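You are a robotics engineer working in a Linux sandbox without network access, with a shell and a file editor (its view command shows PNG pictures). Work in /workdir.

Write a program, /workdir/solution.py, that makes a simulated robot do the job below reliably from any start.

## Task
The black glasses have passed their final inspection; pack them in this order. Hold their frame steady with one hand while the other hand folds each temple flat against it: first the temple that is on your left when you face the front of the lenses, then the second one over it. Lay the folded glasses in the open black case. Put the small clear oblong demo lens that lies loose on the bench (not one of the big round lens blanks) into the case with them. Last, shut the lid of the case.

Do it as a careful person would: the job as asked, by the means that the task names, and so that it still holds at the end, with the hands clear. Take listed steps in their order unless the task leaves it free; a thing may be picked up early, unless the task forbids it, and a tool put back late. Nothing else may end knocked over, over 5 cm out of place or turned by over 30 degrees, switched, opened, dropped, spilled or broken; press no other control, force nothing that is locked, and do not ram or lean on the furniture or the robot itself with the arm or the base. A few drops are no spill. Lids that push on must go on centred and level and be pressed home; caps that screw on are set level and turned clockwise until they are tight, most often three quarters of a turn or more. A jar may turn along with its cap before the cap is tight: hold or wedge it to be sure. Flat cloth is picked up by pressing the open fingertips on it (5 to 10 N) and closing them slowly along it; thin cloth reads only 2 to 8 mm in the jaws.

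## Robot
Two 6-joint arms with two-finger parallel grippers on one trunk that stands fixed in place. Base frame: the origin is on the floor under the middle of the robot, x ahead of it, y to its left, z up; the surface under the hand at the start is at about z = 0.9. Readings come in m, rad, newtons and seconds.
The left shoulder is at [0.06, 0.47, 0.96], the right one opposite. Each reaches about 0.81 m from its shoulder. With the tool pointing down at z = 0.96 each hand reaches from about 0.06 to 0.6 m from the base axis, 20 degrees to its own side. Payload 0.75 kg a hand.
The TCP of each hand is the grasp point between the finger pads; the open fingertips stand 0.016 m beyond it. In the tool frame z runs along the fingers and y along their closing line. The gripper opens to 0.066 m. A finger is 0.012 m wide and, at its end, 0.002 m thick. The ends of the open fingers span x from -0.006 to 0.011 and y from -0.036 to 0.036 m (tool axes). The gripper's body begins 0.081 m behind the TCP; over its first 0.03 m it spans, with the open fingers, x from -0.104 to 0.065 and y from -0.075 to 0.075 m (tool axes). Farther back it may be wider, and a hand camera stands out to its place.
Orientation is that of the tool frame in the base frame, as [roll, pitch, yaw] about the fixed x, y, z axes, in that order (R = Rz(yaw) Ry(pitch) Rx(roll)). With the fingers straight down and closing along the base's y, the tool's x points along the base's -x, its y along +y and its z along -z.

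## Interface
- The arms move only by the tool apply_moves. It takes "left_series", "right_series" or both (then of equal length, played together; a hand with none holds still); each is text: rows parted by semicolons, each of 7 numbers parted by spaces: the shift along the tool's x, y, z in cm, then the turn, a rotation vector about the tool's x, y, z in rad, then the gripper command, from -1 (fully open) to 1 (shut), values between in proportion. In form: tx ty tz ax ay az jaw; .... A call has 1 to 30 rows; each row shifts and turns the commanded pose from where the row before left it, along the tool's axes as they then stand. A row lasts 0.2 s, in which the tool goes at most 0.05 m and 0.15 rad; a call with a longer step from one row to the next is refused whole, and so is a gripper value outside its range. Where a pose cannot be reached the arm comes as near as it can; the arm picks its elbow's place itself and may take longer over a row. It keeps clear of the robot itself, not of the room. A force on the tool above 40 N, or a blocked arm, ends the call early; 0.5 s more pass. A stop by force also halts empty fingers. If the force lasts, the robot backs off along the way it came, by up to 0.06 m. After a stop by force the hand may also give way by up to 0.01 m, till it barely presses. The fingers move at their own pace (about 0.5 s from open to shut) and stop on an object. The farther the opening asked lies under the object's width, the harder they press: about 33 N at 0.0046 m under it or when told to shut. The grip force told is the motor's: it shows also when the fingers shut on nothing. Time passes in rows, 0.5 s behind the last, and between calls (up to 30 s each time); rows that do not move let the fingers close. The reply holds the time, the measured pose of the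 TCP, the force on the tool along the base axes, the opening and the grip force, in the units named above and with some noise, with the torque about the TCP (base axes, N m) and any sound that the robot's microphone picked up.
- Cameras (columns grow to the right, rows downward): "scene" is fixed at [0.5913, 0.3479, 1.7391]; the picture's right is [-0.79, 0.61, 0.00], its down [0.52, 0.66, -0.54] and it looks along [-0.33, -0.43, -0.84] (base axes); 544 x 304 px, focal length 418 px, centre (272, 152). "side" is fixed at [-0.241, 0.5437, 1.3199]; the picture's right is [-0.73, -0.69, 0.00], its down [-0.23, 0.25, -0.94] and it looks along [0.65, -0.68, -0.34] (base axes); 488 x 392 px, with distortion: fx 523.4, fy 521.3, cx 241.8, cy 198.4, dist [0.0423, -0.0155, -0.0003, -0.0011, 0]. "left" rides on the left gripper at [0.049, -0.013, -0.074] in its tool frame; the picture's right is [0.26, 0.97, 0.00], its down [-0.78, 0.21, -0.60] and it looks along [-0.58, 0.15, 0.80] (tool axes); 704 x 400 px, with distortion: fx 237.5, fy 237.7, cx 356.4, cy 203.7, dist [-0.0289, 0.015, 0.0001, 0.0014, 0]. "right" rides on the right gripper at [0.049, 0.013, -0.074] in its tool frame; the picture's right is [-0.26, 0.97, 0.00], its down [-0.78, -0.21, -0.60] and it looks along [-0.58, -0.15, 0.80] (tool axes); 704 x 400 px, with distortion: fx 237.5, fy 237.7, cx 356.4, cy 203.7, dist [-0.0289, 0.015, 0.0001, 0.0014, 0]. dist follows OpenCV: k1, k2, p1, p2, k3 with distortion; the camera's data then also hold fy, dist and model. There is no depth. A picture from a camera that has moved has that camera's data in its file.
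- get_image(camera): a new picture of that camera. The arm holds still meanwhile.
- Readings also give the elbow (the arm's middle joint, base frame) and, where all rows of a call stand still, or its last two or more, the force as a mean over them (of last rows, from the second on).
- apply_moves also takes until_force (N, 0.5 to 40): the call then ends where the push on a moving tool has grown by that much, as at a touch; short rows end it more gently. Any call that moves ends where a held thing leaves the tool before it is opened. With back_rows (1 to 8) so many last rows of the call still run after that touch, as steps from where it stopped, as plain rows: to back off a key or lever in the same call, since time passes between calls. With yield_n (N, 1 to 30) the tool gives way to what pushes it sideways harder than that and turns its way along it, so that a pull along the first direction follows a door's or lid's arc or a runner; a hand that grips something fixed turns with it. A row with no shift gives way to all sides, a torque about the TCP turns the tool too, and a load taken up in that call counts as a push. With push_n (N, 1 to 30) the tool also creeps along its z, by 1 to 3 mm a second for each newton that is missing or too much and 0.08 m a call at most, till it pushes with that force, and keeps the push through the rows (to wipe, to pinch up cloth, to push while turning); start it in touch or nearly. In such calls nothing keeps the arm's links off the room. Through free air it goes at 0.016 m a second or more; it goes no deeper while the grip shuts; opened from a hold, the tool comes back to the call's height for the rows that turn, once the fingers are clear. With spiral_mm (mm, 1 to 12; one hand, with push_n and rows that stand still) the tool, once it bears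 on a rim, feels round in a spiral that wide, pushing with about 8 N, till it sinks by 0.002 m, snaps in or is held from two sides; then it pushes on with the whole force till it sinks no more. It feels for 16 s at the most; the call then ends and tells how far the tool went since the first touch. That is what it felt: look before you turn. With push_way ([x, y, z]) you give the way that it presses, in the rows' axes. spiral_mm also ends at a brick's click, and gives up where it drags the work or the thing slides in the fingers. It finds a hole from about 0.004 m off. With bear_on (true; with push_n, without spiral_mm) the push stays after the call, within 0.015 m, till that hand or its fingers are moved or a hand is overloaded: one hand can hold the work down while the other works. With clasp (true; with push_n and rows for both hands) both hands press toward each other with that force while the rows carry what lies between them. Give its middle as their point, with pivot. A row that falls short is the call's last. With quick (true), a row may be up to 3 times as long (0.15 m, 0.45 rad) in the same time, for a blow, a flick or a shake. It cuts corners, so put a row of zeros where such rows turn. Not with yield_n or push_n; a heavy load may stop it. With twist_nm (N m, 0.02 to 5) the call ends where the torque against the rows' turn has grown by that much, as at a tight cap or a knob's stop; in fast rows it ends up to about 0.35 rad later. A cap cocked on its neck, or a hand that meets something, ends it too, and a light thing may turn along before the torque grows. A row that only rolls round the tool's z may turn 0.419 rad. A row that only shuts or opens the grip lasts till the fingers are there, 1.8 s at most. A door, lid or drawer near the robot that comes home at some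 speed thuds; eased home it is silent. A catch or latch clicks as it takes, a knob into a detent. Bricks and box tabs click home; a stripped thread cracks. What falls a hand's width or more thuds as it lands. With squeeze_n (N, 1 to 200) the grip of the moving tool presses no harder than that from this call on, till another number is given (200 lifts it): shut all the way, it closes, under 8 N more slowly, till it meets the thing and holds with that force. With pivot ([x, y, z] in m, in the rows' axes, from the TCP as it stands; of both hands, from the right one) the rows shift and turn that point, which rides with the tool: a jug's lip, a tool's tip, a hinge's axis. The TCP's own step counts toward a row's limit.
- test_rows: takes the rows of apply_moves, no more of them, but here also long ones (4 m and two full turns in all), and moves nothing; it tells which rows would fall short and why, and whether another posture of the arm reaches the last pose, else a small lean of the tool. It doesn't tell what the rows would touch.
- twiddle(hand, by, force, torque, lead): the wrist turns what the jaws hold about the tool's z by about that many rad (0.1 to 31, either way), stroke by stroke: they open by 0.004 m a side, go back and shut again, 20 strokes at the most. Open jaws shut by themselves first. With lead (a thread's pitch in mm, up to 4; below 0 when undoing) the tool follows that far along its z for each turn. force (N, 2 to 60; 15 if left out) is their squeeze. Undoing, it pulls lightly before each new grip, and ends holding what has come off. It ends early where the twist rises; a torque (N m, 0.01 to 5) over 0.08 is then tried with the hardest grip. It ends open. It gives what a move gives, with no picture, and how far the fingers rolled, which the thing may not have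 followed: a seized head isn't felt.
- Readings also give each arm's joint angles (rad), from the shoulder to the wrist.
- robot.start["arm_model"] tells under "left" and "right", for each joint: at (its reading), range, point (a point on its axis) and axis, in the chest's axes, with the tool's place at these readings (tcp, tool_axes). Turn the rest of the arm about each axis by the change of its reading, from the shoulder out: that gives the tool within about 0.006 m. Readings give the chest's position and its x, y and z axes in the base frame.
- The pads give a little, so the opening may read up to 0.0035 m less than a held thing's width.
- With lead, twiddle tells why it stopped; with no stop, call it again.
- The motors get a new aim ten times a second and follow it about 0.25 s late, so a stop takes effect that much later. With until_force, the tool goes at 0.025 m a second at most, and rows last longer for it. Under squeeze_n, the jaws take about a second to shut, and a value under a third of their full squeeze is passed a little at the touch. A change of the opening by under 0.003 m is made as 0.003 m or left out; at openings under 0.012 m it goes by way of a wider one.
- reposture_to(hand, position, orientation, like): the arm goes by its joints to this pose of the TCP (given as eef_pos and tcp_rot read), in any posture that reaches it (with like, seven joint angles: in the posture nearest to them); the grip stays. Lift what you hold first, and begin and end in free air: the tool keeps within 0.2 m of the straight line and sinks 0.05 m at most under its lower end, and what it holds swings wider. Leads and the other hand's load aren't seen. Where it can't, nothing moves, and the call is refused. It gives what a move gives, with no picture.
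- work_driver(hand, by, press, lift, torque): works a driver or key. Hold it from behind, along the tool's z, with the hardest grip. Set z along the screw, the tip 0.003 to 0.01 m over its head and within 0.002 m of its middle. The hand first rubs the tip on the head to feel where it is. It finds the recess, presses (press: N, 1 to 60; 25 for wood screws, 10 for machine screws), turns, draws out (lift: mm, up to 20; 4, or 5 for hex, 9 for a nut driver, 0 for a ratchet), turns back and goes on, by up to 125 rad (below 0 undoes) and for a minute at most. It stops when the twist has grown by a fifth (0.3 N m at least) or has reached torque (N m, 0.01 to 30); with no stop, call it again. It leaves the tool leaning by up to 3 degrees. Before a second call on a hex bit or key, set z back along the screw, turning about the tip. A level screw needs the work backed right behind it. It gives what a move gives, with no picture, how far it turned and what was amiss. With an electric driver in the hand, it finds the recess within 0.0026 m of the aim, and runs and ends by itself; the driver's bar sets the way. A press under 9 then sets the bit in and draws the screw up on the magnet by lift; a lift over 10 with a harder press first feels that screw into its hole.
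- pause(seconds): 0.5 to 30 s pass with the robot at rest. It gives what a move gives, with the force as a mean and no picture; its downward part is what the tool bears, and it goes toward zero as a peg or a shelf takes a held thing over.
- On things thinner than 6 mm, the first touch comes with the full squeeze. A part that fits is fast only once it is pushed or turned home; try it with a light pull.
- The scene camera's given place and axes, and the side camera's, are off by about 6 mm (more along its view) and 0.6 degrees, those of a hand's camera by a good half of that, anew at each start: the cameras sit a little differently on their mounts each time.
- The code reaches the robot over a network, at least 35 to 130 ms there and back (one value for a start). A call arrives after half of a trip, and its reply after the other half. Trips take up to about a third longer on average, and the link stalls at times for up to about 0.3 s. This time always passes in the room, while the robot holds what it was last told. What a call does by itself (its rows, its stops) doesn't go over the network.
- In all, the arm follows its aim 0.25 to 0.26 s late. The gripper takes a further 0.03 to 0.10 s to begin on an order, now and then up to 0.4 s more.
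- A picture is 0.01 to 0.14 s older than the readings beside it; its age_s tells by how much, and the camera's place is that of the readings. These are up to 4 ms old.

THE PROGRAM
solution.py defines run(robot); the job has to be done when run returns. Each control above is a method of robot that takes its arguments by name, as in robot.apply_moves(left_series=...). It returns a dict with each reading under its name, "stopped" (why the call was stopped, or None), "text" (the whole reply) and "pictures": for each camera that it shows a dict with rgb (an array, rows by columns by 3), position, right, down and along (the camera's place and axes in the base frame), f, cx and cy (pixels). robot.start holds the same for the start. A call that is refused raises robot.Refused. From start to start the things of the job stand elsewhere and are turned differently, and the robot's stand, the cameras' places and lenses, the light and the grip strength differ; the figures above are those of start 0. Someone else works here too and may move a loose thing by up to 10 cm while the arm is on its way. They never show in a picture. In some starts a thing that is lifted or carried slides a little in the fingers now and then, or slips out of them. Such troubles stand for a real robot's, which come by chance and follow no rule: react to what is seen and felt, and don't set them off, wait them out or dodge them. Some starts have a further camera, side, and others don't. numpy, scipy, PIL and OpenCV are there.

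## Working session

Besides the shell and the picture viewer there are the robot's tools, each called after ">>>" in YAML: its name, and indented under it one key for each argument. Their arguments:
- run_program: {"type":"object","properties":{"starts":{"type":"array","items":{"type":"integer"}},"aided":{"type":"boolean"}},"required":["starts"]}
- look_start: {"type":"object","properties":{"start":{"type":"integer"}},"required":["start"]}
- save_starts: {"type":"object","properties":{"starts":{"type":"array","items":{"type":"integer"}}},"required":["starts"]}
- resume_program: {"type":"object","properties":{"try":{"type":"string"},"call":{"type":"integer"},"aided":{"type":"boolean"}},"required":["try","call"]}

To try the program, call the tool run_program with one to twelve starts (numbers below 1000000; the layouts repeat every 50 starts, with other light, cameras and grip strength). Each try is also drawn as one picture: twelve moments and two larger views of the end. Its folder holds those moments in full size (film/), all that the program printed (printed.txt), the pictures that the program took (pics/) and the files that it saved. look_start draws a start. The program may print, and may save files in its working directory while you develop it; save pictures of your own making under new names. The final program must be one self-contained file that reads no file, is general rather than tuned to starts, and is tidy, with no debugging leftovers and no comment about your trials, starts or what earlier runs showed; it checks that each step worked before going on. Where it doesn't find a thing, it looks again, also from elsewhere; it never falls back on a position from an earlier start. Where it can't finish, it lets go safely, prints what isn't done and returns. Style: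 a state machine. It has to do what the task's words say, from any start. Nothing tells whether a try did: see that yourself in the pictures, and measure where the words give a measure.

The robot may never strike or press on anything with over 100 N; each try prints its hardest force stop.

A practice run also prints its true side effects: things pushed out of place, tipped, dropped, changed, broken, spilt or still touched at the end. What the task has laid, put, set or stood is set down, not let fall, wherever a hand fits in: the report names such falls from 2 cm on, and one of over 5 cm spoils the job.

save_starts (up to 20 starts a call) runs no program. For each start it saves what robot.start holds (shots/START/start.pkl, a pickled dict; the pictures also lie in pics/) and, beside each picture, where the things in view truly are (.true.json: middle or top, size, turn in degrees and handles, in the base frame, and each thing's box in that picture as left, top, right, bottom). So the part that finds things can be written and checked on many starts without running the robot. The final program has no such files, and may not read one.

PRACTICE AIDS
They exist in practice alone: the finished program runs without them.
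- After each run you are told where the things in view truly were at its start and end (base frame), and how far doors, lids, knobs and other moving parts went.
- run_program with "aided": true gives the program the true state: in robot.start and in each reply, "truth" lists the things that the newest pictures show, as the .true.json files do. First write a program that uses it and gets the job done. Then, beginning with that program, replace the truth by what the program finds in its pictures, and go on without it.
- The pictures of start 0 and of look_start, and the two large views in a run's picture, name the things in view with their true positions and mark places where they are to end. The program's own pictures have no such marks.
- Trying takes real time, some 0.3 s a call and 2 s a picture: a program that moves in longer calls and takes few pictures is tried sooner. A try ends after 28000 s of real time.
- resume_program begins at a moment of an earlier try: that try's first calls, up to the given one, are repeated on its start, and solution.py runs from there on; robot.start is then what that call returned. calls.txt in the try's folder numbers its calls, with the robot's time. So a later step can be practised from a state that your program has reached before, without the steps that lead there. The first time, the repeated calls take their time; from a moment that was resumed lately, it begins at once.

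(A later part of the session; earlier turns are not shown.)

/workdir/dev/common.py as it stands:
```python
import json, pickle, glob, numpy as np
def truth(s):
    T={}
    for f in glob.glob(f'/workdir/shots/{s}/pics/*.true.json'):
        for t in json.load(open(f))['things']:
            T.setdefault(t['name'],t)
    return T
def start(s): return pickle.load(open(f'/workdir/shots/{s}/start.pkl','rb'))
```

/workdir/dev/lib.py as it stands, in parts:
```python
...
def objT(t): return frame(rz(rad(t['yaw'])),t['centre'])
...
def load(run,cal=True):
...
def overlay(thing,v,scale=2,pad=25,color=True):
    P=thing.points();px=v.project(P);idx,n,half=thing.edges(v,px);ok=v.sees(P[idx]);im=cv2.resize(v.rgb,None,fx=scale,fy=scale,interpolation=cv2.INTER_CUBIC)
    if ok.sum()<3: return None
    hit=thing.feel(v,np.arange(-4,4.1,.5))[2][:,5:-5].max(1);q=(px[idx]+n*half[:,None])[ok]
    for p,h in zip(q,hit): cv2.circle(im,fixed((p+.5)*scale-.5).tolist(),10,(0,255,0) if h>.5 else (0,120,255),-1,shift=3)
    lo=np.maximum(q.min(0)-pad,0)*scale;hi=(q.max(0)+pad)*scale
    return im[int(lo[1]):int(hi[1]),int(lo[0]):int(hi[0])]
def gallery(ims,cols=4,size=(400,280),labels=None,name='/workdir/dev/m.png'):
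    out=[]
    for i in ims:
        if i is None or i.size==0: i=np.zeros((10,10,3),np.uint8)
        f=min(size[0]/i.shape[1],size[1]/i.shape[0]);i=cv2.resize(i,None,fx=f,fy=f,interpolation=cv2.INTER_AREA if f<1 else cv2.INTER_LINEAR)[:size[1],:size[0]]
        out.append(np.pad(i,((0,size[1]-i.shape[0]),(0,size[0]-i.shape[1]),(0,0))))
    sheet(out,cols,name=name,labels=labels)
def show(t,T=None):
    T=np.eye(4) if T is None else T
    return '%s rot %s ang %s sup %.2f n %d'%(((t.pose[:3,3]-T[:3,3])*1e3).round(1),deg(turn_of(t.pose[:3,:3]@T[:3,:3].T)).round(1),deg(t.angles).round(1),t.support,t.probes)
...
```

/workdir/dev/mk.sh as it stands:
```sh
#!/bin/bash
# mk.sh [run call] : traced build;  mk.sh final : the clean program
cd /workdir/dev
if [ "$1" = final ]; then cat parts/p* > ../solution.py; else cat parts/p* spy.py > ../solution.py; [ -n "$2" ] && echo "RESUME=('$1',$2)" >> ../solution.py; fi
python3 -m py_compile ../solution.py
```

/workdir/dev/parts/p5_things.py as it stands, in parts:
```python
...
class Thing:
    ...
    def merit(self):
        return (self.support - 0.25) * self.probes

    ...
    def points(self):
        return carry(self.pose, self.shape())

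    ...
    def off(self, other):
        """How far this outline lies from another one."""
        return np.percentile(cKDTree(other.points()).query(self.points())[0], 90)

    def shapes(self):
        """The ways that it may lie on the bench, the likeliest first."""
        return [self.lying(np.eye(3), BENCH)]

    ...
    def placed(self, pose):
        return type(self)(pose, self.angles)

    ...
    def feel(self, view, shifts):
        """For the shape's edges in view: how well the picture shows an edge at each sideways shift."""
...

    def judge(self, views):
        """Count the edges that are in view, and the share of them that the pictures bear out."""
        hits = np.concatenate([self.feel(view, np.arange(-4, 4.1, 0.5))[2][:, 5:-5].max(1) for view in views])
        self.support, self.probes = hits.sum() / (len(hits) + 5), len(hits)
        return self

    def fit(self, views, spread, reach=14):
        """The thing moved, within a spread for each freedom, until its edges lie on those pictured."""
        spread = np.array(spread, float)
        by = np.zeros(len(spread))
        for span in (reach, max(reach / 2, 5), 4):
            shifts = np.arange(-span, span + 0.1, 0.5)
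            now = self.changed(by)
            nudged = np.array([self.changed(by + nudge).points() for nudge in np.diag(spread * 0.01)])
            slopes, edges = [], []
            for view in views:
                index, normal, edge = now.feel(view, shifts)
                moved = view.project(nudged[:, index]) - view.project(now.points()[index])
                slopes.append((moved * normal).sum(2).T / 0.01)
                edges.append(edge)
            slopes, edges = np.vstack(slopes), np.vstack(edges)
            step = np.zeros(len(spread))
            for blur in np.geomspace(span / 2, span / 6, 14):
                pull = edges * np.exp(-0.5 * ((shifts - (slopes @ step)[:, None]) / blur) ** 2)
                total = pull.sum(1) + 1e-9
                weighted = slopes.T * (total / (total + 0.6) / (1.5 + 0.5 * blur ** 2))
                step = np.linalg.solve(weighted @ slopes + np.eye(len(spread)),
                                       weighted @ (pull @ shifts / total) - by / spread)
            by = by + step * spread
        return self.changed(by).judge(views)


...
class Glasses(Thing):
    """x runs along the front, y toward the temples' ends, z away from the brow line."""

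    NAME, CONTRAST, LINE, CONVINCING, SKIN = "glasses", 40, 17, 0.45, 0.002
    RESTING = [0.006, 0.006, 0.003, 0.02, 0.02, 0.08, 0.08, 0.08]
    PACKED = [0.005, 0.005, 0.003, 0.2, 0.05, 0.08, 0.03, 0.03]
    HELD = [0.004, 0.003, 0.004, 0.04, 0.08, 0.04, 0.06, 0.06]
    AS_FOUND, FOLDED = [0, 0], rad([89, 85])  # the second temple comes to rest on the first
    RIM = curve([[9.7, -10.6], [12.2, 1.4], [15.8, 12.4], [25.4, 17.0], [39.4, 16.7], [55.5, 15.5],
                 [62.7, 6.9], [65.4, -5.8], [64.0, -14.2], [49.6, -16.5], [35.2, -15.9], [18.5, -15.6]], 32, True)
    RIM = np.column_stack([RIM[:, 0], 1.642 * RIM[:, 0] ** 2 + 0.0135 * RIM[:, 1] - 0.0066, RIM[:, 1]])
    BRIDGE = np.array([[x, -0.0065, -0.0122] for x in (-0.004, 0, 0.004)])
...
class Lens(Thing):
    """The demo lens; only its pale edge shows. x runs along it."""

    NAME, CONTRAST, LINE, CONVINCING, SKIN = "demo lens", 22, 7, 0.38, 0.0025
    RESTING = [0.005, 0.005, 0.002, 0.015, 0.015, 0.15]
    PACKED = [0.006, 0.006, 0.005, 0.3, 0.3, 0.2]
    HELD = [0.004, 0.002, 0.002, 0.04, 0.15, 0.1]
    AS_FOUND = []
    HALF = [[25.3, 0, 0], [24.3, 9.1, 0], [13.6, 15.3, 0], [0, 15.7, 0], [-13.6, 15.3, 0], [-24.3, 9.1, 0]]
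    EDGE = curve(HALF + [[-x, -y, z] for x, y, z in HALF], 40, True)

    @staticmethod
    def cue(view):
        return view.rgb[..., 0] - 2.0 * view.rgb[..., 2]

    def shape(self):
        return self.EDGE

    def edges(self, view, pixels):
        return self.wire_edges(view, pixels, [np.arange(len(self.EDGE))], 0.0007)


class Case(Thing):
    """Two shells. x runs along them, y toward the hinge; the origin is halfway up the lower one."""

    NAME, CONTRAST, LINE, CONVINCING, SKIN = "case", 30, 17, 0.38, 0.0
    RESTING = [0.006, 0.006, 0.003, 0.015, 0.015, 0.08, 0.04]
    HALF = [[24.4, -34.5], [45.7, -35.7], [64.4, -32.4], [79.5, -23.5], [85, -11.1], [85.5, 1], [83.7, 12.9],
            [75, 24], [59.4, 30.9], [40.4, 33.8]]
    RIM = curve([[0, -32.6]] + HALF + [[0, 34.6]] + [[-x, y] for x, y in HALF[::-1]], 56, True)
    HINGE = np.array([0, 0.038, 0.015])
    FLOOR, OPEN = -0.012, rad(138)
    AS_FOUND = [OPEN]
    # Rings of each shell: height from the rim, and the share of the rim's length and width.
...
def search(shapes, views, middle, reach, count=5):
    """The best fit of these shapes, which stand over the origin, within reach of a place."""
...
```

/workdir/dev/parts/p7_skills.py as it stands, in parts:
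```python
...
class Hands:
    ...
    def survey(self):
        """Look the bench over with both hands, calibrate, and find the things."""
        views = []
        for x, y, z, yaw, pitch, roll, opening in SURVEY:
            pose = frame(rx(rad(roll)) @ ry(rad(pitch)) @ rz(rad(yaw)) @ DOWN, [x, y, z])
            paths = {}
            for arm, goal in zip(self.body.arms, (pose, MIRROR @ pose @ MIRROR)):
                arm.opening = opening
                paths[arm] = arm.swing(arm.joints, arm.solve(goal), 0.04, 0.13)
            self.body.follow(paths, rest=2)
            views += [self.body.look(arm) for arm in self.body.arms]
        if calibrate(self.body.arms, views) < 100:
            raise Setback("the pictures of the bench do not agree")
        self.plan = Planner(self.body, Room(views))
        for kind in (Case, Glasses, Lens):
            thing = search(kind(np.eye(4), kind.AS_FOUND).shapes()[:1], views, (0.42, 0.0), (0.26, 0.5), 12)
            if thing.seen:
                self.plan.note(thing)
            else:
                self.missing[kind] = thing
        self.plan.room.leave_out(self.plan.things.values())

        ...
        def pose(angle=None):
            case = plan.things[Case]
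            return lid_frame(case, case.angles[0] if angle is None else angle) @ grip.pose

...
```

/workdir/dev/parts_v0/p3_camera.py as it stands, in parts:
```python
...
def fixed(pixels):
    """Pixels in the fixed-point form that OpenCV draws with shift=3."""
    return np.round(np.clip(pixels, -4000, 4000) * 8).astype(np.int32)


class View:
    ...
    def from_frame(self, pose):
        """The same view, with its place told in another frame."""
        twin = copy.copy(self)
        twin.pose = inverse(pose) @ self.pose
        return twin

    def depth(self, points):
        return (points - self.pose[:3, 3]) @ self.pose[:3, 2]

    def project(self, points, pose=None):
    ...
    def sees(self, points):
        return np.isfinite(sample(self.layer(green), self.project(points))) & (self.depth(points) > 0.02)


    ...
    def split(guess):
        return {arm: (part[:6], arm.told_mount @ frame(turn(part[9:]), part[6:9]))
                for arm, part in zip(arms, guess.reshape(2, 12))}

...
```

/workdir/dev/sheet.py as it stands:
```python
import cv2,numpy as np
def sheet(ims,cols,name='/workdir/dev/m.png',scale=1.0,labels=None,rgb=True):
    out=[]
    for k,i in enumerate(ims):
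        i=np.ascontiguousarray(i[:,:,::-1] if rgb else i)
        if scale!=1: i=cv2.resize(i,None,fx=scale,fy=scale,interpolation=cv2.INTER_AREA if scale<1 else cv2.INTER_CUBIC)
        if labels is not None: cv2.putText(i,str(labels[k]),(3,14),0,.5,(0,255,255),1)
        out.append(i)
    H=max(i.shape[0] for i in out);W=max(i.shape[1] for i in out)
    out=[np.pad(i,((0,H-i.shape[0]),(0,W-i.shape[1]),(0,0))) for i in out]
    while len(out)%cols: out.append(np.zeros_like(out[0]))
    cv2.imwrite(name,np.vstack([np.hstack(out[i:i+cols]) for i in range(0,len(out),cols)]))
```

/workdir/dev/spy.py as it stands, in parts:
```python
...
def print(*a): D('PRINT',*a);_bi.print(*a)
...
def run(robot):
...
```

```bash
cd /workdir/dev; cat t_search.py; sed -n '/^def search/,$p' parts_v0/p5*; cat > t_survey2.py <<'E'
from lib import *
ims=[]
for run in('014_start0','014_start7','014_start26'):
    L,b,V=load(run);V=V[:16];T=truth(int(run.split('start')[1]))
    x=Lens(objT(T['demo lens'])).fit(V,Lens.RESTING);print(show(x,objT(T['demo lens'])),T['demo lens']['centre'])
    print([(v.arm.side[0],round(y.support,2),y.probes,round(norm(v.pose[:3,3]-x.pose[:3,3]),2)) for v in V for y in[x.placed(x.pose).judge([v])] if y.probes])
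    o=[overlay(x,v,4) for v in V];ims+=([i for i in o if i is not None]+[None]*8)[:8]
gallery(ims,cols=8,size=(200,170))
E
python3 t_survey2.py
```

```text
from lib import *
import time
for run in sys.argv[1:]:
    Lg,b,V=load(run);T=truth(int(run.split('start')[1])%50);V=V[:16]
    xs,ys=np.arange(.22,.62,.003),np.arange(-.5,.45,.003)
    for sh,name in((Glasses(frame(origin=[0,0,.918]),[0,0]),'glasses'),(Lens(frame(origin=[0,0,.9025])),'demo lens'),(Case(frame(origin=[0,0,.915]),[rad(138)]),'glasses case')):
        t0=time.time();F=search([sh],V,xs,ys);print(name,'%.1fs'%(time.time()-t0))
        for f in F: print('   ',show(f,objT(T[name])),round(f.peak,3))
def search(shapes, views, xs, ys, count=5):
    """Where on the bench these shapes, which stand over the origin, show best: fitted, best first."""
    cell, rung = xs[1] - xs[0], 0.004
    slices, peaks = {}, []

    def evidence(height):
        if height not in slices:
            plan = floor_plan(xs, ys, height * rung)
            seen = np.array([np.where(view.depth(plan) > 0.02, sample(view.layer(shapes[0].lines), view.project(plan)), np.nan)
                             for view in views])
            mean = (np.nansum(seen, 0) / (np.isfinite(seen).sum(0) + 1)).astype(np.float32)
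            slices[height] = np.pad(cv2.GaussianBlur(mean, (0, 0), 0.7) - cv2.GaussianBlur(mean, (0, 0), 0.009 / cell), rim)
        return slices[height]

    rim = int(0.17 / cell)
    yaws = np.arange(72) * np.pi / 36
    for shape in shapes:
        score = np.zeros((len(yaws), len(xs), len(ys)), np.float32)
        for layer, yaw in zip(score, yaws):
            cells = np.round(shape.wires() @ rz(yaw).T / [cell, cell, rung]).astype(int) + [rim, rim, 0]
            for i, j, height in cells:
                layer += evidence(height)[i:i + len(xs), j:j + len(ys)] / len(cells)
        tops = np.argwhere(score == ndimage.maximum_filter(score, 7, mode=("wrap", "nearest", "nearest")))
        for k, i, j in tops[np.argsort(-score[tuple(tops.T)])[:count]]:
            peaks.append((score[k, i, j], shape.placed(frame(rz(yaws[k]), [xs[i], ys[j], 0]) @ shape.pose)))
    found = [thing.fit(views, thing.RESTING, 8) for _, thing in sorted(peaks, key=lambda peak: -peak[0])[:count]]
    for f,p in zip(found,sorted(peaks, key=lambda peak: -peak[0])): f.peak=p[0]
    return sorted(found, key=lambda thing: -thing.support)
[ 6.1 -0.1 -1.2] rot [-0.1 -0.3 -0.1] ang [] sup 0.45 n 356 [0.364, -0.273, 0.902]
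[('r', np.float32(0.22), 24, np.float64(0.38)), ('r', np.float32(0.49), 80, np.float64(0.29)), ('r', np.float32(0.48), 12, np.float64(0.32)), ('r', np.float32(0.45), 80, np.float64(0.29)), ('r', np.float32(0.42), 80, np.float64(0.26)), ('r', np.float32(0.38), 80, np.float64(0.3))]
[ 4.7 -3.  -1.2] rot [0.1 0.  0.4] ang [] sup 0.38 n 198 [0.366, -0.296, 0.902]
[('r', np.float32(0.17), 38, np.float64(0.39)), ('r', np.float32(0.47), 80, np.float64(0.26)), ('r', np.float32(0.36), 80, np.float64(0.3))]
[ 0.5 -0.4  1.1] rot [-0.1 -0.3  0.3] ang [] sup 0.38 n 422 [0.466, -0.188, 0.902]
[('l', np.float32(0.28), 42, np.float64(0.45)), ('r', np.float32(0.23), 80, np.float64(0.39)), ('l', np.float32(0.33), 80, np.float64(0.42)), ('r', np.float32(0.44), 38, np.float64(0.38)), ('l', np.float32(0.1), 22, np.float64(0.45)), ('r', np.float32(0.52), 80, np.float64(0.3)), ('r', np.float32(0.45), 80, np.float64(0.35))]
```

View /workdir/dev/m.png

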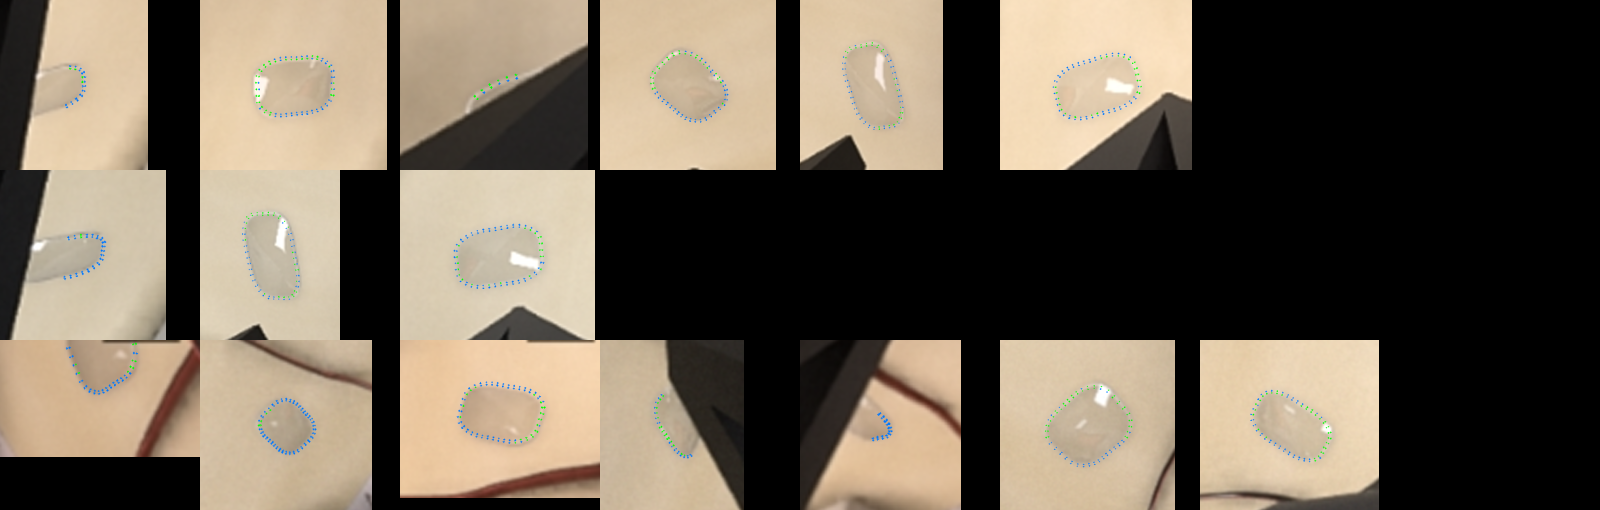

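```bash
cd /workdir/dev; cat > t_survey3.py <<'E'
from lib import *
import lib
def peaks(shape,V,n=25):
    out=[];b=lib.best
    lib.best=lambda g:list(g)
    try: return search([shape],V,(0.42,0),(.26,.5),n)
    finally: lib.best=b
def measures(x,V):
    o=[]
    for c in(22,14,9):
        type(x).CONTRAST,c0=c,type(x).CONTRAST
        E=np.vstack([x.feel(v,np.arange(-8,8.1,.5))[2] for v in V]);type(x).CONTRAST=c0
        h=E[:,13:20].max(1).mean();ch=(E[:,2:9].max(1).mean()+E[:,-9:-2].max(1).mean())/2
        o+=[h,h-ch]
    return o
if __name__=='__main__':
  for run in sys.argv[1:]:
    L,b,V=load(run);V=V[:16];T=truth(int(run.split('start')[1])%50)
    F=peaks(Lens(np.eye(4)).shapes()[0],V);F=[f for f in F if f.probes>30];d=np.array([norm(f.pose[:3,3]-T['demo lens']['centre']) for f in F]);M=np.array([measures(f,V) for f in F])
    print(run,'rank',np.flatnonzero(d<.015),'true',M[d<.015].max(0,initial=-1).round(2),'false',M[d>.03].max(0).round(2))
E
python3 t_survey3.py 014_start0 014_start7 014_start26 006_start8 007_start0 2>&1 | tail
```

```text
014_start0 rank [0 1] true [0.46 0.42 0.71 0.67 0.89 0.8 ] false [0.38 0.23 0.45 0.22 0.51 0.19]
014_start7 rank [16 17] true [0.39 0.36 0.65 0.6  0.86 0.77] false [0.5  0.39 0.52 0.39 0.53 0.38]
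014_start26 rank [ 0  1 16 17 24] true [0.39 0.34 0.64 0.56 0.82 0.68] false [0.4  0.33 0.41 0.32 0.45 0.3 ]
006_start8 rank [ 0  1 22 23] true [0.63 0.57 0.77 0.63 0.86 0.6 ] false [0.39 0.26 0.46 0.27 0.53 0.27]
007_start0 rank [0 1] true [0.46 0.43 0.72 0.67 0.9  0.8 ] false [0.38 0.21 0.45 0.22 0.51 0.2 ]
```

```bash
cd /workdir/dev; cat > ed.py <<'E'
def sub(f,a,b,c=1):
    import glob
    if not f.endswith('.py'): f=glob.glob('/workdir/dev/parts/%s*'%f)[0]
    s=open(f).read();assert s.count(a)>=1,(f,a);open(f,'w').write(s.replace(a,b,c))
def cut(f,a,z,b):
    """replace from a up to (not including) z"""
    import glob
    f=glob.glob('/workdir/dev/parts/%s*'%f)[0];s=open(f).read();i=s.index(a);j=s.index(z,i+1) if z else len(s);open(f,'w').write(s[:i]+b+s[j:])
E
python3 - <<'E'
from ed import *
cut('p5','    def judge(','    def fit(','''    def judge(self, views):
        """Count the edges that are in view, and the share that the pictures bear out beyond chance."""
        edges = np.vstack([self.feel(view, np.arange(-8, 8.1, 0.5))[2] for view in views])
        inside, on, outside = (edges[:, first:first + 7].max(1).sum() for first in (2, 13, 24))
        self.support, self.probes = (on - (inside + outside) / 2) / (len(edges) + 5), len(edges)
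        return self

''')
sub('p5','"demo lens", 22, 7, 0.38','"demo lens", 12, 7, 0.45')
E
cat > t_survey3.py <<'E'
from lib import *
import lib
def peaks(shape,V,n=12):
    b=lib.best;lib.best=lambda g:list(g)
    try: return search([shape],V,(0.42,0),(.26,.5),n)
    finally: lib.best=b
if __name__=='__main__':
  for run in sys.argv[1:]:
    L,b,V=load(run);V=V[:16];T=truth(int(run.split('start')[1])%50);o=[]
    for kind,n in((Case,'glasses case'),(Glasses,'glasses'),(Lens,'demo lens')):
        F=peaks(kind(np.eye(4),kind.AS_FOUND).shapes()[0],V);F=[f for f in F if f.probes>30];t=kind(objT(T[n]),kind.AS_FOUND);d=np.array([f.off(t) for f in F]);M=np.array([f.support for f in F])
        o.append('%s %s %.2f/%.2f'%(n[-4:],np.flatnonzero(d<.015)[:1],M[d<.015].max(initial=-1),M[d>.02].max()))
    print(run,*o)
E
python3 t_survey3.py 014_start0 014_start7 014_start26 006_start8 007_start0 2>&1 | tail
```

```text
014_start0 case [0] 0.48/0.22 sses [0] 0.56/0.33 lens [0] 0.72/0.22
014_start7 case [3] 0.53/0.29 sses [0] 0.71/0.28 lens [4] 0.66/0.20
014_start26 case [0] 0.51/0.25 sses [0] 0.74/0.34 lens [0] 0.61/0.20
006_start8 case [0] 0.66/0.28 sses [0] 0.73/0.29 lens [0] 0.62/0.15
007_start0 case [0] 0.46/0.22 sses [0] 0.61/0.27 lens [0] 0.72/0.20
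```

```bash
cd /workdir/dev; python3 - <<'E'
from ed import *
sub('p5','"demo lens", 12, 7, 0.45','"demo lens", 12, 7, 0.35')
sub('p5','"glasses", 40, 17, 0.45','"glasses", 40, 17, 0.4')
sub('p5','"case", 30, 17, 0.38','"case", 30, 17, 0.33')
sub('p5','(self.support - 0.25)','(self.support - 0.2)')
sub('p7','(0.26, 0.5), 12)','(0.26, 0.5), 20)')
E
./mk.sh
```

```text
(no output)
```

>>> run_program:
  starts: [0]
  aided: true

```text
start 0: the program ran to its end; ended at 241 s after 188 calls; force stops 0; side effects: case tipped; case was pushed out of place; picture: runs/015_start0/film.png
truly, at the start (base frame, m): glasses middle [0.298, -0.034, 0.918], turned -123.0 degrees; left temple middle [0.396, -0.014, 0.907], turned to 0.0 degrees (shut 0.0, open 89.0); right temple middle [0.32, -0.131, 0.907], turned to 0.0 degrees (shut 0.0, open 89.0); black glasses case top [0.423, 0.155, 0.903], turned 46.0 degrees; demo lens middle [0.364, -0.273, 0.902], turned -154.0 degrees; glasses case middle [0.422, 0.156, 0.915], turned 46.0 degrees; black case lid middle [0.368, 0.209, 0.946], turned to 138.0 degrees (shut 0.0, open 138.0); spray button middle [0.57, 0.064, 0.982], slid to -0.0 (shut 0.0, open 0.005); lens spray middle [0.57, 0.064, 0.938], turned -90.0 degrees; lens envelope middle [0.547, -0.12, 0.9], turned -92.0 degrees; lens envelope middle [0.548, -0.028, 0.9], turned -92.0 degrees; lid middle [0.656, 0.0, 1.037], turned -82.0 degrees; precision screwdriver middle [0.609, 0.022, 0.904], turned -29.0 degrees; rinse bottle middle [0.656, 0.0, 0.97], turned -82.0 degrees
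truly, at the end (base frame, m): glasses middle [0.306, 0.178, 0.922], turned -92.0 degrees; left temple middle [0.318, 0.18, 0.91], turned to 88.4 degrees (shut 0.0, open 89.0); right temple middle [0.327, 0.174, 0.91], turned to 80.4 degrees (shut 0.0, open 89.0); black glasses case top [0.397, 0.175, 0.924], turned 91.0 degrees; demo lens middle [0.325, 0.174, 0.915], turned 91.0 degrees; glasses case middle [0.388, 0.175, 0.932], turned 91.0 degrees; black case lid middle [0.311, 0.174, 0.905], turned to 138.0 degrees (shut 0.0, open 138.0); spray button middle [0.57, 0.064, 0.982], slid to -0.0 (shut 0.0, open 0.005); lens spray middle [0.57, 0.064, 0.938], turned -90.0 degrees; lens envelope middle [0.548, -0.028, 0.9], turned -92.0 degrees; precision screwdriver middle [0.609, 0.022, 0.904], turned -29.0 degrees; lid middle [0.656, 0.0, 1.037], turned -82.0 degrees; rinse bottle middle [0.656, 0.0, 0.97], turned -82.0 degrees; lens envelope middle [0.547, -0.12, 0.9], turned -92.0 degrees; lens cloth middle [0.362, -0.625, 0.901], its own corners [[0.35, -0.551, 0.903], [0.298, -0.665, 0.902], [0.373, -0.697, 0.903], [0.422, -0.584, 0.9]], 97% lying open; order card middle [0.541, -0.517, 1.148], turned -89.0 degrees
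truly, parts that move: left temple turns from 0 (shut) to 89 (open) degrees: 0 at the start, 0 to 89 on the way, 88.4 at the end; right temple turns from 0 (shut) to 89 (open) degrees: 0 at the start, 0 to 80.5 on the way, 80.4 at the end; black case lid turns from 0 (shut) to 138 (open) degrees: 138 at the start, 137.5 to 138 on the way, 138 at the end; spray button slides from 0 (shut) to 5 (open) mm: -0 at the start, -0 to -0 on the way, -0 at the end; pliers handle turns from 0 (shut) to 30 (open) degrees: 0 at the start, 0 to 0 on the way, 0 at the end
FOLD_SECOND: the glasses cannot be made out in the hand
STOW_GLASSES: the case has been moved
STOW_GLASSES: the case is not where it was
RAISE_LID: a move was cut short: None
RAISE_LID: a move was cut short: None
RAISE_LID: a move was cut short: None
RAISE_LID: a move was cut short: None
RAISE_LID: a move was cut short: None
RAISE_LID: a move was cut short: None
RAISE_LID: a move was cut short: None
RAISE_LID: a move was cut short: None
FINISH: a move was cut short: None
Not done: shutting the lid.
```

```bash
cd /workdir; cut -c1-230 runs/015_start0/trace.txt | head -100
```

```text
   0    0 SURVEY cpu 0 | sses [298 -34 918] y-123.0 t0 l 0.0 r 0.0 lens [ 364 -273  902] y-154.0 t0 case [422 156 915] y46.0 t0 b 138.0
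  24   20   found Case [420.  161.9 917.1] rot [-0.2 -0.4 45.9] ang [138.3] sup 0.47/852
  24   20   found Glasses [301.2 -31.9 914.1] rot [   1.5   -0.1 -122.7] ang [ 0.2 -1. ] sup 0.56/1232
  24   20   found Lens [ 368.5 -272.9  901.7] rot [-0.2 -0.3 26.1] ang [] sup 0.71/274
  24   20   edge 0.25000000000000006
  24   20 TAKE_GLASSES cpu 9 | sses [298 -34 918] y-123.0 t0 l 0.0 r 0.0 lens [ 364 -273  902] y-154.0 t0 case [422 156 915] y46.0 t0 b 138.0
  27   40   track Glasses [299.4 -28.7 915.4] rot [   1.3    0.6 -123.2] ang [-0.2 -1. ] sup 0.45/142 newest 0.45/142
  30   42   track Glasses [299.1 -29.3 916. ] rot [   0.9    1.2 -123. ] ang [-0.2 -1. ] sup 0.41/264 newest 0.35/124
  33   46   grasp left 0.0069
  35   47   load Glasses [38.6 -4.9 19.1] rot [180.   -1.5  -4.7] ang [-0.6 -1. ] sup 0.53/80 w 0.0069
  35   47 FOLD_FIRST cpu 10 | sses [299 -36 952] y-123.0 t1 l 0.1 r 0.1 lens [ 364 -273  902] y-154.0 t0 case [422 156 915] y46.0 t0 b 138.0
  37   51   load Glasses [38.5 -4.9 19.9] rot [-179.8   -1.8   -4.7] ang [-1. -1.] sup 0.61/80 w 0.0069
  37   51   temple Glasses [38.7 -4.9 20.2] rot [-179.9   -2.    -4.6] ang [-1.2 -1. ] sup 0.61/80 | sses [341  18 952] y154.0 t39 l 0.1 r 0.1 lens [ 364 -273  902] y-154.0 t0 case [422 156 915] y46.0 t0 b 138.0
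  44   63   load Glasses [38.4 -5.1 20.4] rot [-179.2   -3.4   -4.5] ang [-1.2 -1. ] sup 0.47/54 w 0.0069
  44   63   temple Glasses [38.2 -5.  20.8] rot [-179.1   -2.1   -4.9] ang [77.1 -1. ] sup 0.51/76 | sses [341  19 954] y154.0 t39 l 79.0 r 0.1 lens [ 364 -273  902] y-154.0 t0 case [422 156 915] y46.0 t0 b 138.0
  46   65   load Glasses [38.3 -4.3 23.6] rot [-179.5   -0.4   -4.9] ang [86.8 -1. ] sup 0.48/76 w 0.0069
  46   65   temple Glasses [38.2 -4.  25.2] rot [-179.4    0.6   -5.1] ang [86.8 -1. ] sup 0.50/78 | sses [344  21 953] y153.0 t39 l 89.0 r 0.1 lens [ 364 -273  902] y-154.0 t0 case [422 156 915] y46.0 t0 b 138.0
  48   66   load Glasses [39.7 -2.3 23.4] rot [178.7   2.   -2.7] ang [87. -1.] sup 0.46/78 w 0.0073
  48   66   temple Glasses [40.1 -2.6 22.1] rot [178.3   2.   -2.3] ang [87. -1.] sup 0.48/78 | sses [347  25 950] y151.0 t36 l 89.0 r 0.1 lens [ 364 -273  902] y-154.0 t0 case [422 156 915] y46.0 t0 b 138.0
  50   67   load Glasses [41.5  1.1 17.2] rot [177.8   9.    1.8] ang [88.2 -1. ] sup 0.50/78 w 0.0086
  50   67   temple Glasses [41.7  0.5 14.5] rot [177.4  10.1   1.8] ang [88.1 -1. ] sup 0.48/78 | sses [353  33 946] y145.0 t35 l 89.0 r 0.1 lens [ 364 -273  902] y-154.0 t0 case [422 156 915] y46.0 t0 b 138.0
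  52   68   load Glasses [40.5 -5.2 16.2] rot [179.7   5.7  -5. ] ang [87.9 -1. ] sup 0.44/74 w 0.0069
  52   68   temple Glasses [40.5 -5.3 16.1] rot [179.8   6.5  -5.6] ang [88. -1.] sup 0.43/74 | sses [342  21 954] y153.0 t39 l 89.0 r -0.0 lens [ 364 -273  902] y-154.0 t0 case [422 156 915] y46.0 t0 b 138.0
  52   68 FOLD_SECOND cpu 10 | sses [342  21 954] y153.0 t39 l 89.0 r -0.0 lens [ 364 -273  902] y-154.0 t0 case [422 156 915] y46.0 t0 b 138.0
  53   68   load Glasses [40.8 -5.5 16. ] rot [179.8   7.1  -6. ] ang [88.1 -1. ] sup 0.44/74 w 0.0069
  53   68   temple Glasses [40.3 -5.4 15.8] rot [179.8   7.2  -5.9] ang [88.1 88. ] sup 0.43/96 | sses [342  21 954] y153.0 t39 l 89.0 r -0.0 lens [ 364 -273  902] y-154.0 t0 case [422 156 915] y46.0 t0 b 138.0
  60   85   load Glasses [40.3 -5.4 15.8] rot [179.8   7.2  -5.9] ang [88.1 88. ] sup 0.43/96 w 0.0071
  60   85 PRINT FOLD_SECOND: the glasses cannot be made out in the hand
  60   85 RECOVER cpu 10 | sses [340  -1 942] y-176.0 t53 l 89.0 r 26.6 lens [ 364 -273  902] y-154.0 t0 case [422 156 915] y46.0 t0 b 138.0
  62   87   load Glasses [40.3 -5.4 15.8] rot [179.8   7.2  -5.9] ang [88.1 88. ] sup 0.43/96 w 0.0073
  62   87 STOW_GLASSES cpu 10 | sses [340  -2 942] y-174.0 t54 l 89.0 r 28.7 lens [ 364 -273  902] y-154.0 t0 case [422 156 915] y46.0 t0 b 138.0
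  68  102   lose Case [437.5 191.8 916.4] rot [ 0.1 -0.1 34.1] ang [138.7] sup 0.56/187 has been moved
  68  102 PRINT STOW_GLASSES: the case has been moved
  68  102 RECOVER cpu 11 | sses [ 361  202 1065] y132.0 t70 l 76.1 r -0.0 lens [ 364 -273  902] y-154.0 t0 case [440 186 915] y34.0 t0 b 138.0
  69  102   load Glasses [40.3 -5.4 15.8] rot [179.8   7.2  -5.9] ang [88.1 88. ] sup 0.43/96 w 0.0069
  87  118   found Case [331.3 241.1 906. ] rot [  0.1  -0.1 -99.2] ang [138.] sup 0.61/480
  87  118 STOW_GLASSES cpu 12 | sses [ 315  216 1037] y171.0 t62 l 76.8 r 35.5 lens [ 364 -273  902] y-154.0 t0 case [409 224 932] y81.0 t42 b 138.0
  91  122   track Case [331.2 240.9 905.3] rot [ -0.1   0.1 -99. ] ang [137.9] sup 0.66/326 newest 0.62/154
  91  122   load Glasses [40.3 -5.4 15.8] rot [179.8   7.2  -5.9] ang [88.1 88. ] sup 0.43/96 w 0.0069
  93  125   load Glasses [40.3 -5.4 15.8] rot [179.8   7.2  -5.9] ang [88.1 88. ] sup 0.43/96 w 0.0069
  93  125   track Case [331.5 242.  905. ] rot [ -0.3   0.1 -99.2] ang [137.8] sup 0.56/112 newest 0.56/112
  96  127   load Glasses [40.3 -5.4 15.8] rot [179.8   7.2  -5.9] ang [88.1 88. ] sup 0.43/96 w 0.0069
  96  127   lose Case [331.5 242.  905. ] rot [ -0.3   0.1 -99.2] ang [137.8] sup 0.56/112 is not where it was
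  96  127 PRINT STOW_GLASSES: the case is not where it was
  96  127 RECOVER cpu 12 | sses [323 242 941] y-100.0 t15 l 88.0 r 77.4 lens [ 364 -273  902] y-154.0 t0 case [393 177 932] y87.0 t42 b 138.0
  97  127   load Glasses [40.3 -5.4 15.8] rot [179.8   7.2  -5.9] ang [88.1 88. ] sup 0.43/96 w 0.0069
 103  133   found Case [315.4 184.5 905.9] rot [ -1.   -0.5 -91.9] ang [136.] sup 0.62/337
 103  133 STOW_GLASSES cpu 12 | sses [346 188 995] y-83.0 t18 l 88.0 r 77.4 lens [ 364 -273  902] y-154.0 t0 case [393 177 932] y87.0 t42 b 138.0
 107  136   track Case [315.4 184.9 905.5] rot [ -1.   -0.5 -92.3] ang [135.5] sup 0.62/290 newest 0.57/160
 107  136   load Glasses [40.3 -5.4 15.8] rot [179.8   7.2  -5.9] ang [88.1 88. ] sup 0.43/96 w 0.0069
 109  138   load Glasses [40.3 -5.4 15.8] rot [179.8   7.2  -5.9] ang [88.1 88. ] sup 0.43/96 w 0.0069
 109  138   track Case [315.7 184.7 905.6] rot [ -1.6  -0.5 -92. ] ang [135.3] sup 0.65/111 newest 0.65/111
 111  139   load Glasses [40.3 -5.4 15.8] rot [179.8   7.2  -5.9] ang [88.1 88. ] sup 0.43/96 w 0.0069
 111  139   track Case [315.9 184.8 906.3] rot [ -2.5  -0.9 -91.6] ang [135.5] sup 0.65/193 newest 0.62/82
 124  153   track Case [311.5 180.2 906. ] rot [ -1.9  -0.8 -89.2] ang [134.9] sup 0.69/295 newest 0.64/161
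 124  153   packed Glasses [-6.3 -5.5 14.1] rot [ 3.1 -0.8 -2.2] ang [88.7 88.5] sup 0.00/0 0.49
 124  153 TAKE_LENS cpu 12 | sses [307 182 922] y-92.0 t0 l 88.4 r 80.3 lens [ 364 -273  902] y-154.0 t0 case [389 176 932] y90.0 t42 b 138.0
 124  153 RELAY cpu 13 | sses [307 182 922] y-92.0 t0 l 88.4 r 80.3 lens [ 364 -273  902] y-154.0 t0 case [389 176 932] y90.0 t42 b 138.0
 127  160   track Lens [ 368.5 -272.9  901.7] rot [-0.2 -0.3 26.1] ang [] sup 0.71/274 newest 0.00/0
 129  161   track Lens [ 368.  -272.7  901.2] rot [-0.2 -0.5 26.5] ang [] sup 0.88/80 newest 0.88/80
 133  167   grasp right 0.0313
 135  169   load Lens [ 3.2  0.3 14.8] rot [179.7  -0.4 179.5] ang [] sup 0.78/58 w 0.0311
 137  172   load Lens [ 3.1  0.3 15. ] rot [179.3   0.2 179.4] ang [] sup 0.85/58 w 0.0311
 139  173   load Lens [ 3.1  0.3 15.2] rot [179.1   0.1 179.3] ang [] sup 0.80/58 w 0.0311
 144  178   track Lens [330.    0.7 902.1] rot [ 0.1 -0.4 19.3] ang [] sup 0.88/80 newest 0.88/80
 144  178 TAKE_LENS cpu 13 | sses [307 182 922] y-92.0 t0 l 88.4 r 80.3 lens [328   0 902] y-161.0 t0 case [389 176 932] y90.0 t42 b 138.0
 147  186   track Lens [328.2   6.3 903.2] rot [ 0.2 -0.5 19.1] ang [] sup 0.84/80 newest 0.84/80
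 154  192   track Lens [327.9   6.4 903.5] rot [ 0.3 -0.5 19.4] ang [] sup 0.83/160 newest 0.79/80
 159  199   grasp left 0.0510
 161  200   load Lens [ 2.9 -0.2 12.6] rot [-177.1    0.4   89.5] ang [] sup 0.84/60 w 0.0510
 161  200 STOW_LENS cpu 13 | sses [307 182 922] y-92.0 t0 l 88.4 r 80.3 lens [330   1 934] y-160.0 t1 case [389 176 932] y90.0 t42 b 138.0
 165  204   track Case [310.5 181.2 906. ] rot [ -1.7  -0.9 -89.6] ang [134.8] sup 0.73/172 newest 0.73/172
 165  204   load Lens [ 3.2 -0.4 11.8] rot [-176.8    0.5   89.4] ang [] sup 0.79/60 w 0.0510
 167  209   load Lens [ 3.3 -0.2 12. ] rot [-175.9    0.5   89.5] ang [] sup 0.62/60 w 0.0510
 167  209   track Case [311.3 181.3 904.9] rot [ -1.9  -0.5 -88.9] ang [135.2] sup 0.61/157 newest 0.61/157
 170  212   load Lens [ 3.3 -0.2 12. ] rot [-175.9    0.5   89.5] ang [] sup 0.62/60 w 0.0510
 170  212   track Case [311.3 181.2 904.9] rot [ -1.9  -0.4 -88.9] ang [135.2] sup 0.61/157 newest 0.00/0
 179  222   track Case [311.  179.1 904.8] rot [ -1.5  -0.2 -88.6] ang [136.1] sup 0.63/369 newest 0.66/190
 179  222   packed Glasses [-4.6 -4.5 16.8] rot [ 3.1  0.2 -3.1] ang [88.8 88.9] sup 0.00/0 0.47
 179  222   packed Lens [ 0.2 12.5 10.1] rot [-6.6 -3.1  0.3] ang [] sup 0.00/0 0.49
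 179  222 RAISE_LID cpu 13 | sses [306 178 922] y-92.0 t0 l 88.4 r 80.4 lens [325 174 915] y91.0 t10 case [388 175 932] y91.0 t42 b 138.0
 180  228 PRINT RAISE_LID: a move was cut short: None
 180  228 RECOVER cpu 13 | sses [306 178 922] y-92.0 t0 l 88.4 r 80.4 lens [325 174 915] y91.0 t10 case [388 175 932] y91.0 t42 b 138.0
 180  228 RAISE_LID cpu 13 | sses [306 178 922] y-92.0 t0 l 88.4 r 80.4 lens [325 174 915] y91.0 t10 case [388 175 932] y91.0 t42 b 138.0
 181  235 PRINT RAISE_LID: a move was cut short: None
 181  235 RECOVER cpu 13 | sses [306 178 922] y-92.0 t0 l 88.4 r 80.4 lens [325 174 915] y91.0 t10 case [388 175 932] y91.0 t42 b 138.0
 181  235 RAISE_LID cpu 13 | sses [306 178 922] y-92.0 t0 l 88.4 r 80.4 lens [325 174 915] y91.0 t10 case [388 175 932] y91.0 t42 b 138.0
 182  236 PRINT RAISE_LID: a move was cut short: None
 182  236 RECOVER cpu 13 | sses [306 178 922] y-92.0 t0 l 88.4 r 80.4 lens [325 174 915] y91.0 t10 case [388 175 932] y91.0 t42 b 138.0
 182  236 RAISE_LID cpu 13 | sses [306 178 922] y-92.0 t0 l 88.4 r 80.4 lens [325 174 915] y91.0 t10 case [388 175 932] y91.0 t42 b 138.0
 183  236 PRINT RAISE_LID: a move was cut short: None
 183  236 RECOVER cpu 14 | sses [306 178 922] y-92.0 t0 l 88.4 r 80.4 lens [325 174 915] y91.0 t10 case [388 175 932] y91.0 t42 b 138.0
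 183  236 RAISE_LID cpu 14 | sses [306 178 922] y-92.0 t0 l 88.4 r 80.4 lens [325 174 915] y91.0 t10 case [388 175 932] y91.0 t42 b 138.0
 184  237 PRINT RAISE_LID: a move was cut short: None
 184  237 RECOVER cpu 14 | sses [306 178 922] y-92.0 t0 l 88.4 r 80.4 lens [325 174 915] y91.0 t10 case [388 175 932] y91.0 t42 b 138.0
 184  237 RAISE_LID cpu 14 | sses [306 178 922] y-92.0 t0 l 88.4 r 80.4 lens [325 174 915] y91.0 t10 case [388 175 932] y91.0 t42 b 138.0
 185  238 PRINT RAISE_LID: a move was cut short: None
 185  238 RECOVER cpu 14 | sses [306 178 922] y-92.0 t0 l 88.4 r 80.4 lens [325 174 915] y91.0 t10 case [388 175 932] y91.0 t42 b 138.0
 185  238 RAISE_LID cpu 14 | sses [306 178 922] y-92.0 t0 l 88.4 r 80.4 lens [325 174 915] y91.0 t10 case [388 175 932] y91.0 t42 b 138.0
 186  239 PRINT RAISE_LID: a move was cut short: None
```

View /workdir/runs/015_start0/film.png

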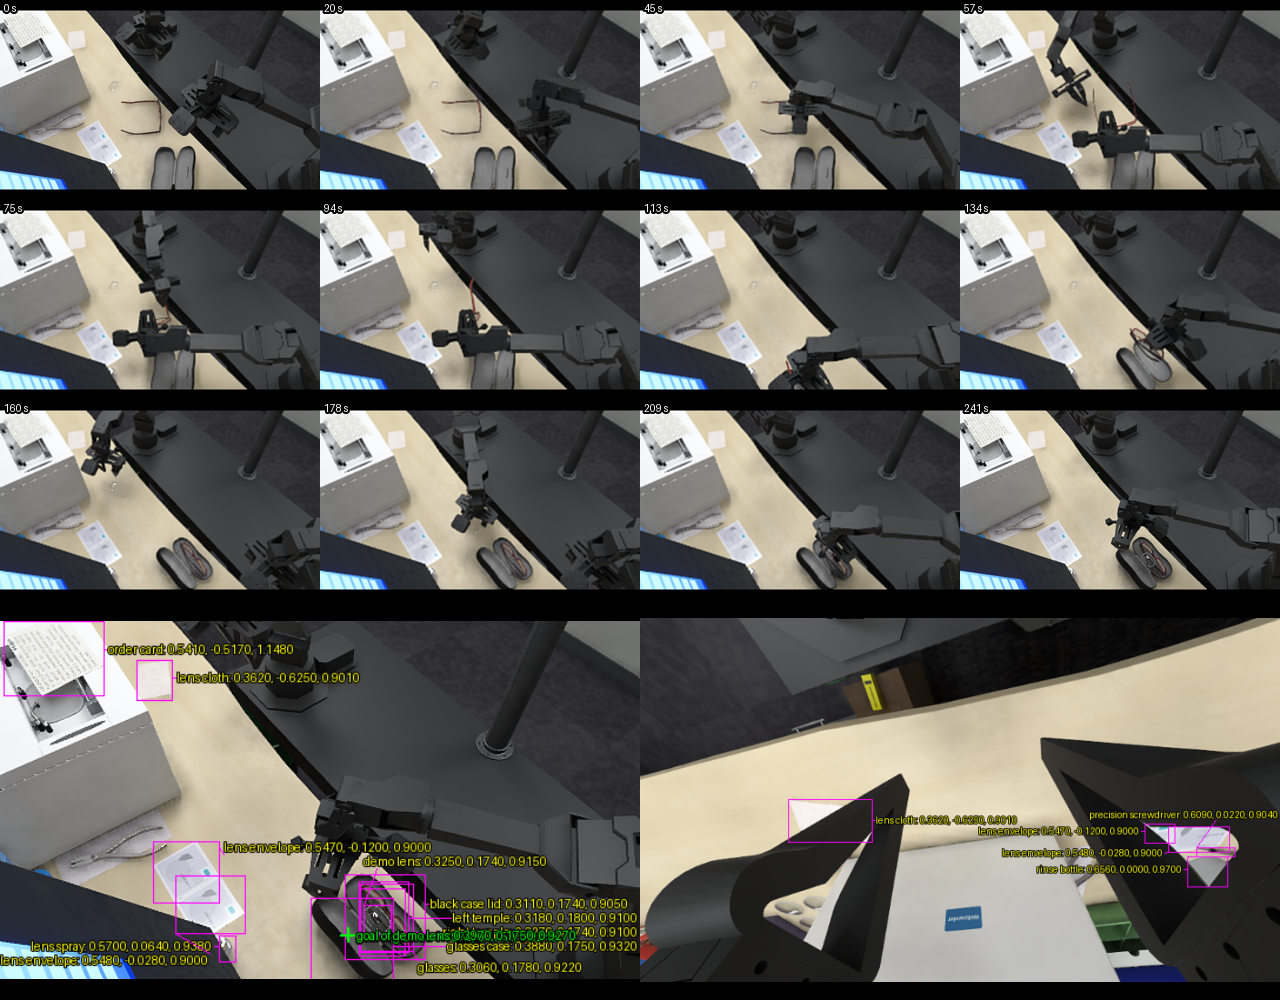

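```bash
cd /workdir/dev; cat >> lib.py <<'E'
def full(thing,v,scale=1.0):
    """whole picture with the model drawn on it"""
    im=cv2.resize(v.rgb,None,fx=scale,fy=scale,interpolation=cv2.INTER_CUBIC).copy();P=thing.points();px=v.project(P);idx,n,half=thing.edges(v,px);ok=v.sees(P[idx])
    for p in px[v.depth(P)>.02]: cv2.circle(im,fixed((p+.5)*scale-.5).tolist(),6,(255,0,255),-1,shift=3)
    if ok.sum():
        hit=thing.feel(v,np.arange(-4,4.1,.5))[2][:,5:-5].max(1)
        for p,h in zip((px[idx]+n*half[:,None])[ok],hit): cv2.circle(im,fixed((p+.5)*scale-.5).tolist(),12,(0,255,0) if h>.5 else (0,120,255),-1,shift=3)
    return im
def fits(L,V,n,tag=None):
    f=[f for f in L['fits'] if f[0]==n and tag in(None,f[1])][-1];t=globals()[f[2]](f[3],f[4]);W=[v for v in V if v.n in f[5]]
    return t,[v.from_frame(v.tool) for v in W] if f[1]=='load' else W
E
python3 - <<'E'
from lib import *
L,b,V=load('015_start0');ims=[]
for n in(30,37,46,53):
    t,W=fits(L,V,n);ims.append(full(t,W[-1],1.1))
gallery(ims,cols=2,size=(775,440))
for l in L['log']:
    if l[0] in(179,180,181) and l[1]=='apply_moves': print(l[0],l[2]['left_series'].count(';'),l[3]['text'][:700],'\n')
E
```

```text
180 29 time_s: 228.4
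left_eef_pos: [0.3694, 0.0898, 1.0255]
left_tcp_rot: [-3.105, 0.151, 3.128]
left_force: [-10.5, 15.8, -5.7]
left_wrist_torque: [-0.14, 0.01, -0.05]
left_gripper_width: 0.03
left_grasp_force: 0.1
left_joint angles: [0.927, 0.377, 0.0, 1.175, -0.098, 1.47, 0.915]
left_elbow: [0.159, 0.3371, 1.2169]
right_eef_pos: [0.2315, -0.3617, 1.0906]
right_tcp_rot: [3.107, -0.052, 3.14]
right_force: [1.8, 0.7, 0.4]
right_wrist_torque: [0.04, -0.01, -0.03]
right_gripper_width: 0.0659
right_grasp_force: 0.0
right_joint angles: [0.508, -0.494, 0.0, 1.939, 0.058, 1.724, 0.518]
right_elbow: [-0.018, -0.5142, 1.2522]
left joints allow a turn about the tool's z of: [3.84, -2.094]
chest position: [- 

181 29 time_s: 234.8
left_eef_pos: [0.3703, 0.089, 1.0251]
left_tcp_rot: [-3.038, -0.112, -1.021]
left_force: [3.8, -5.6, 0.9]
left_wrist_torque: [0.21, -0.01, -0.02]
left_gripper_width: 0.03
left_grasp_force: 0.0
left_joint angles: [0.925, 0.38, 0.0, 1.169, -0.093, 1.47, 3.053]
left_elbow: [0.16, 0.3368, 1.216]
left hand out of reach, approached as far as the arm can: row 29 (row 29: joint 6 at its end (1 is at the shoulder); short by 0.002 m and 0.087 rad)
right_eef_pos: [0.2313, -0.3619, 1.0904]
right_tcp_rot: [3.106, -0.05, 3.14]
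right_force: [3.1, 1.4, -0.2]
right_wrist_torque: [0.02, -0.01, 0.0]
right_gripper_width: 0.0659
right_grasp_force: 0.1
right_joint angles: [0.508, -0.494, 0.0, 1.939, 
```

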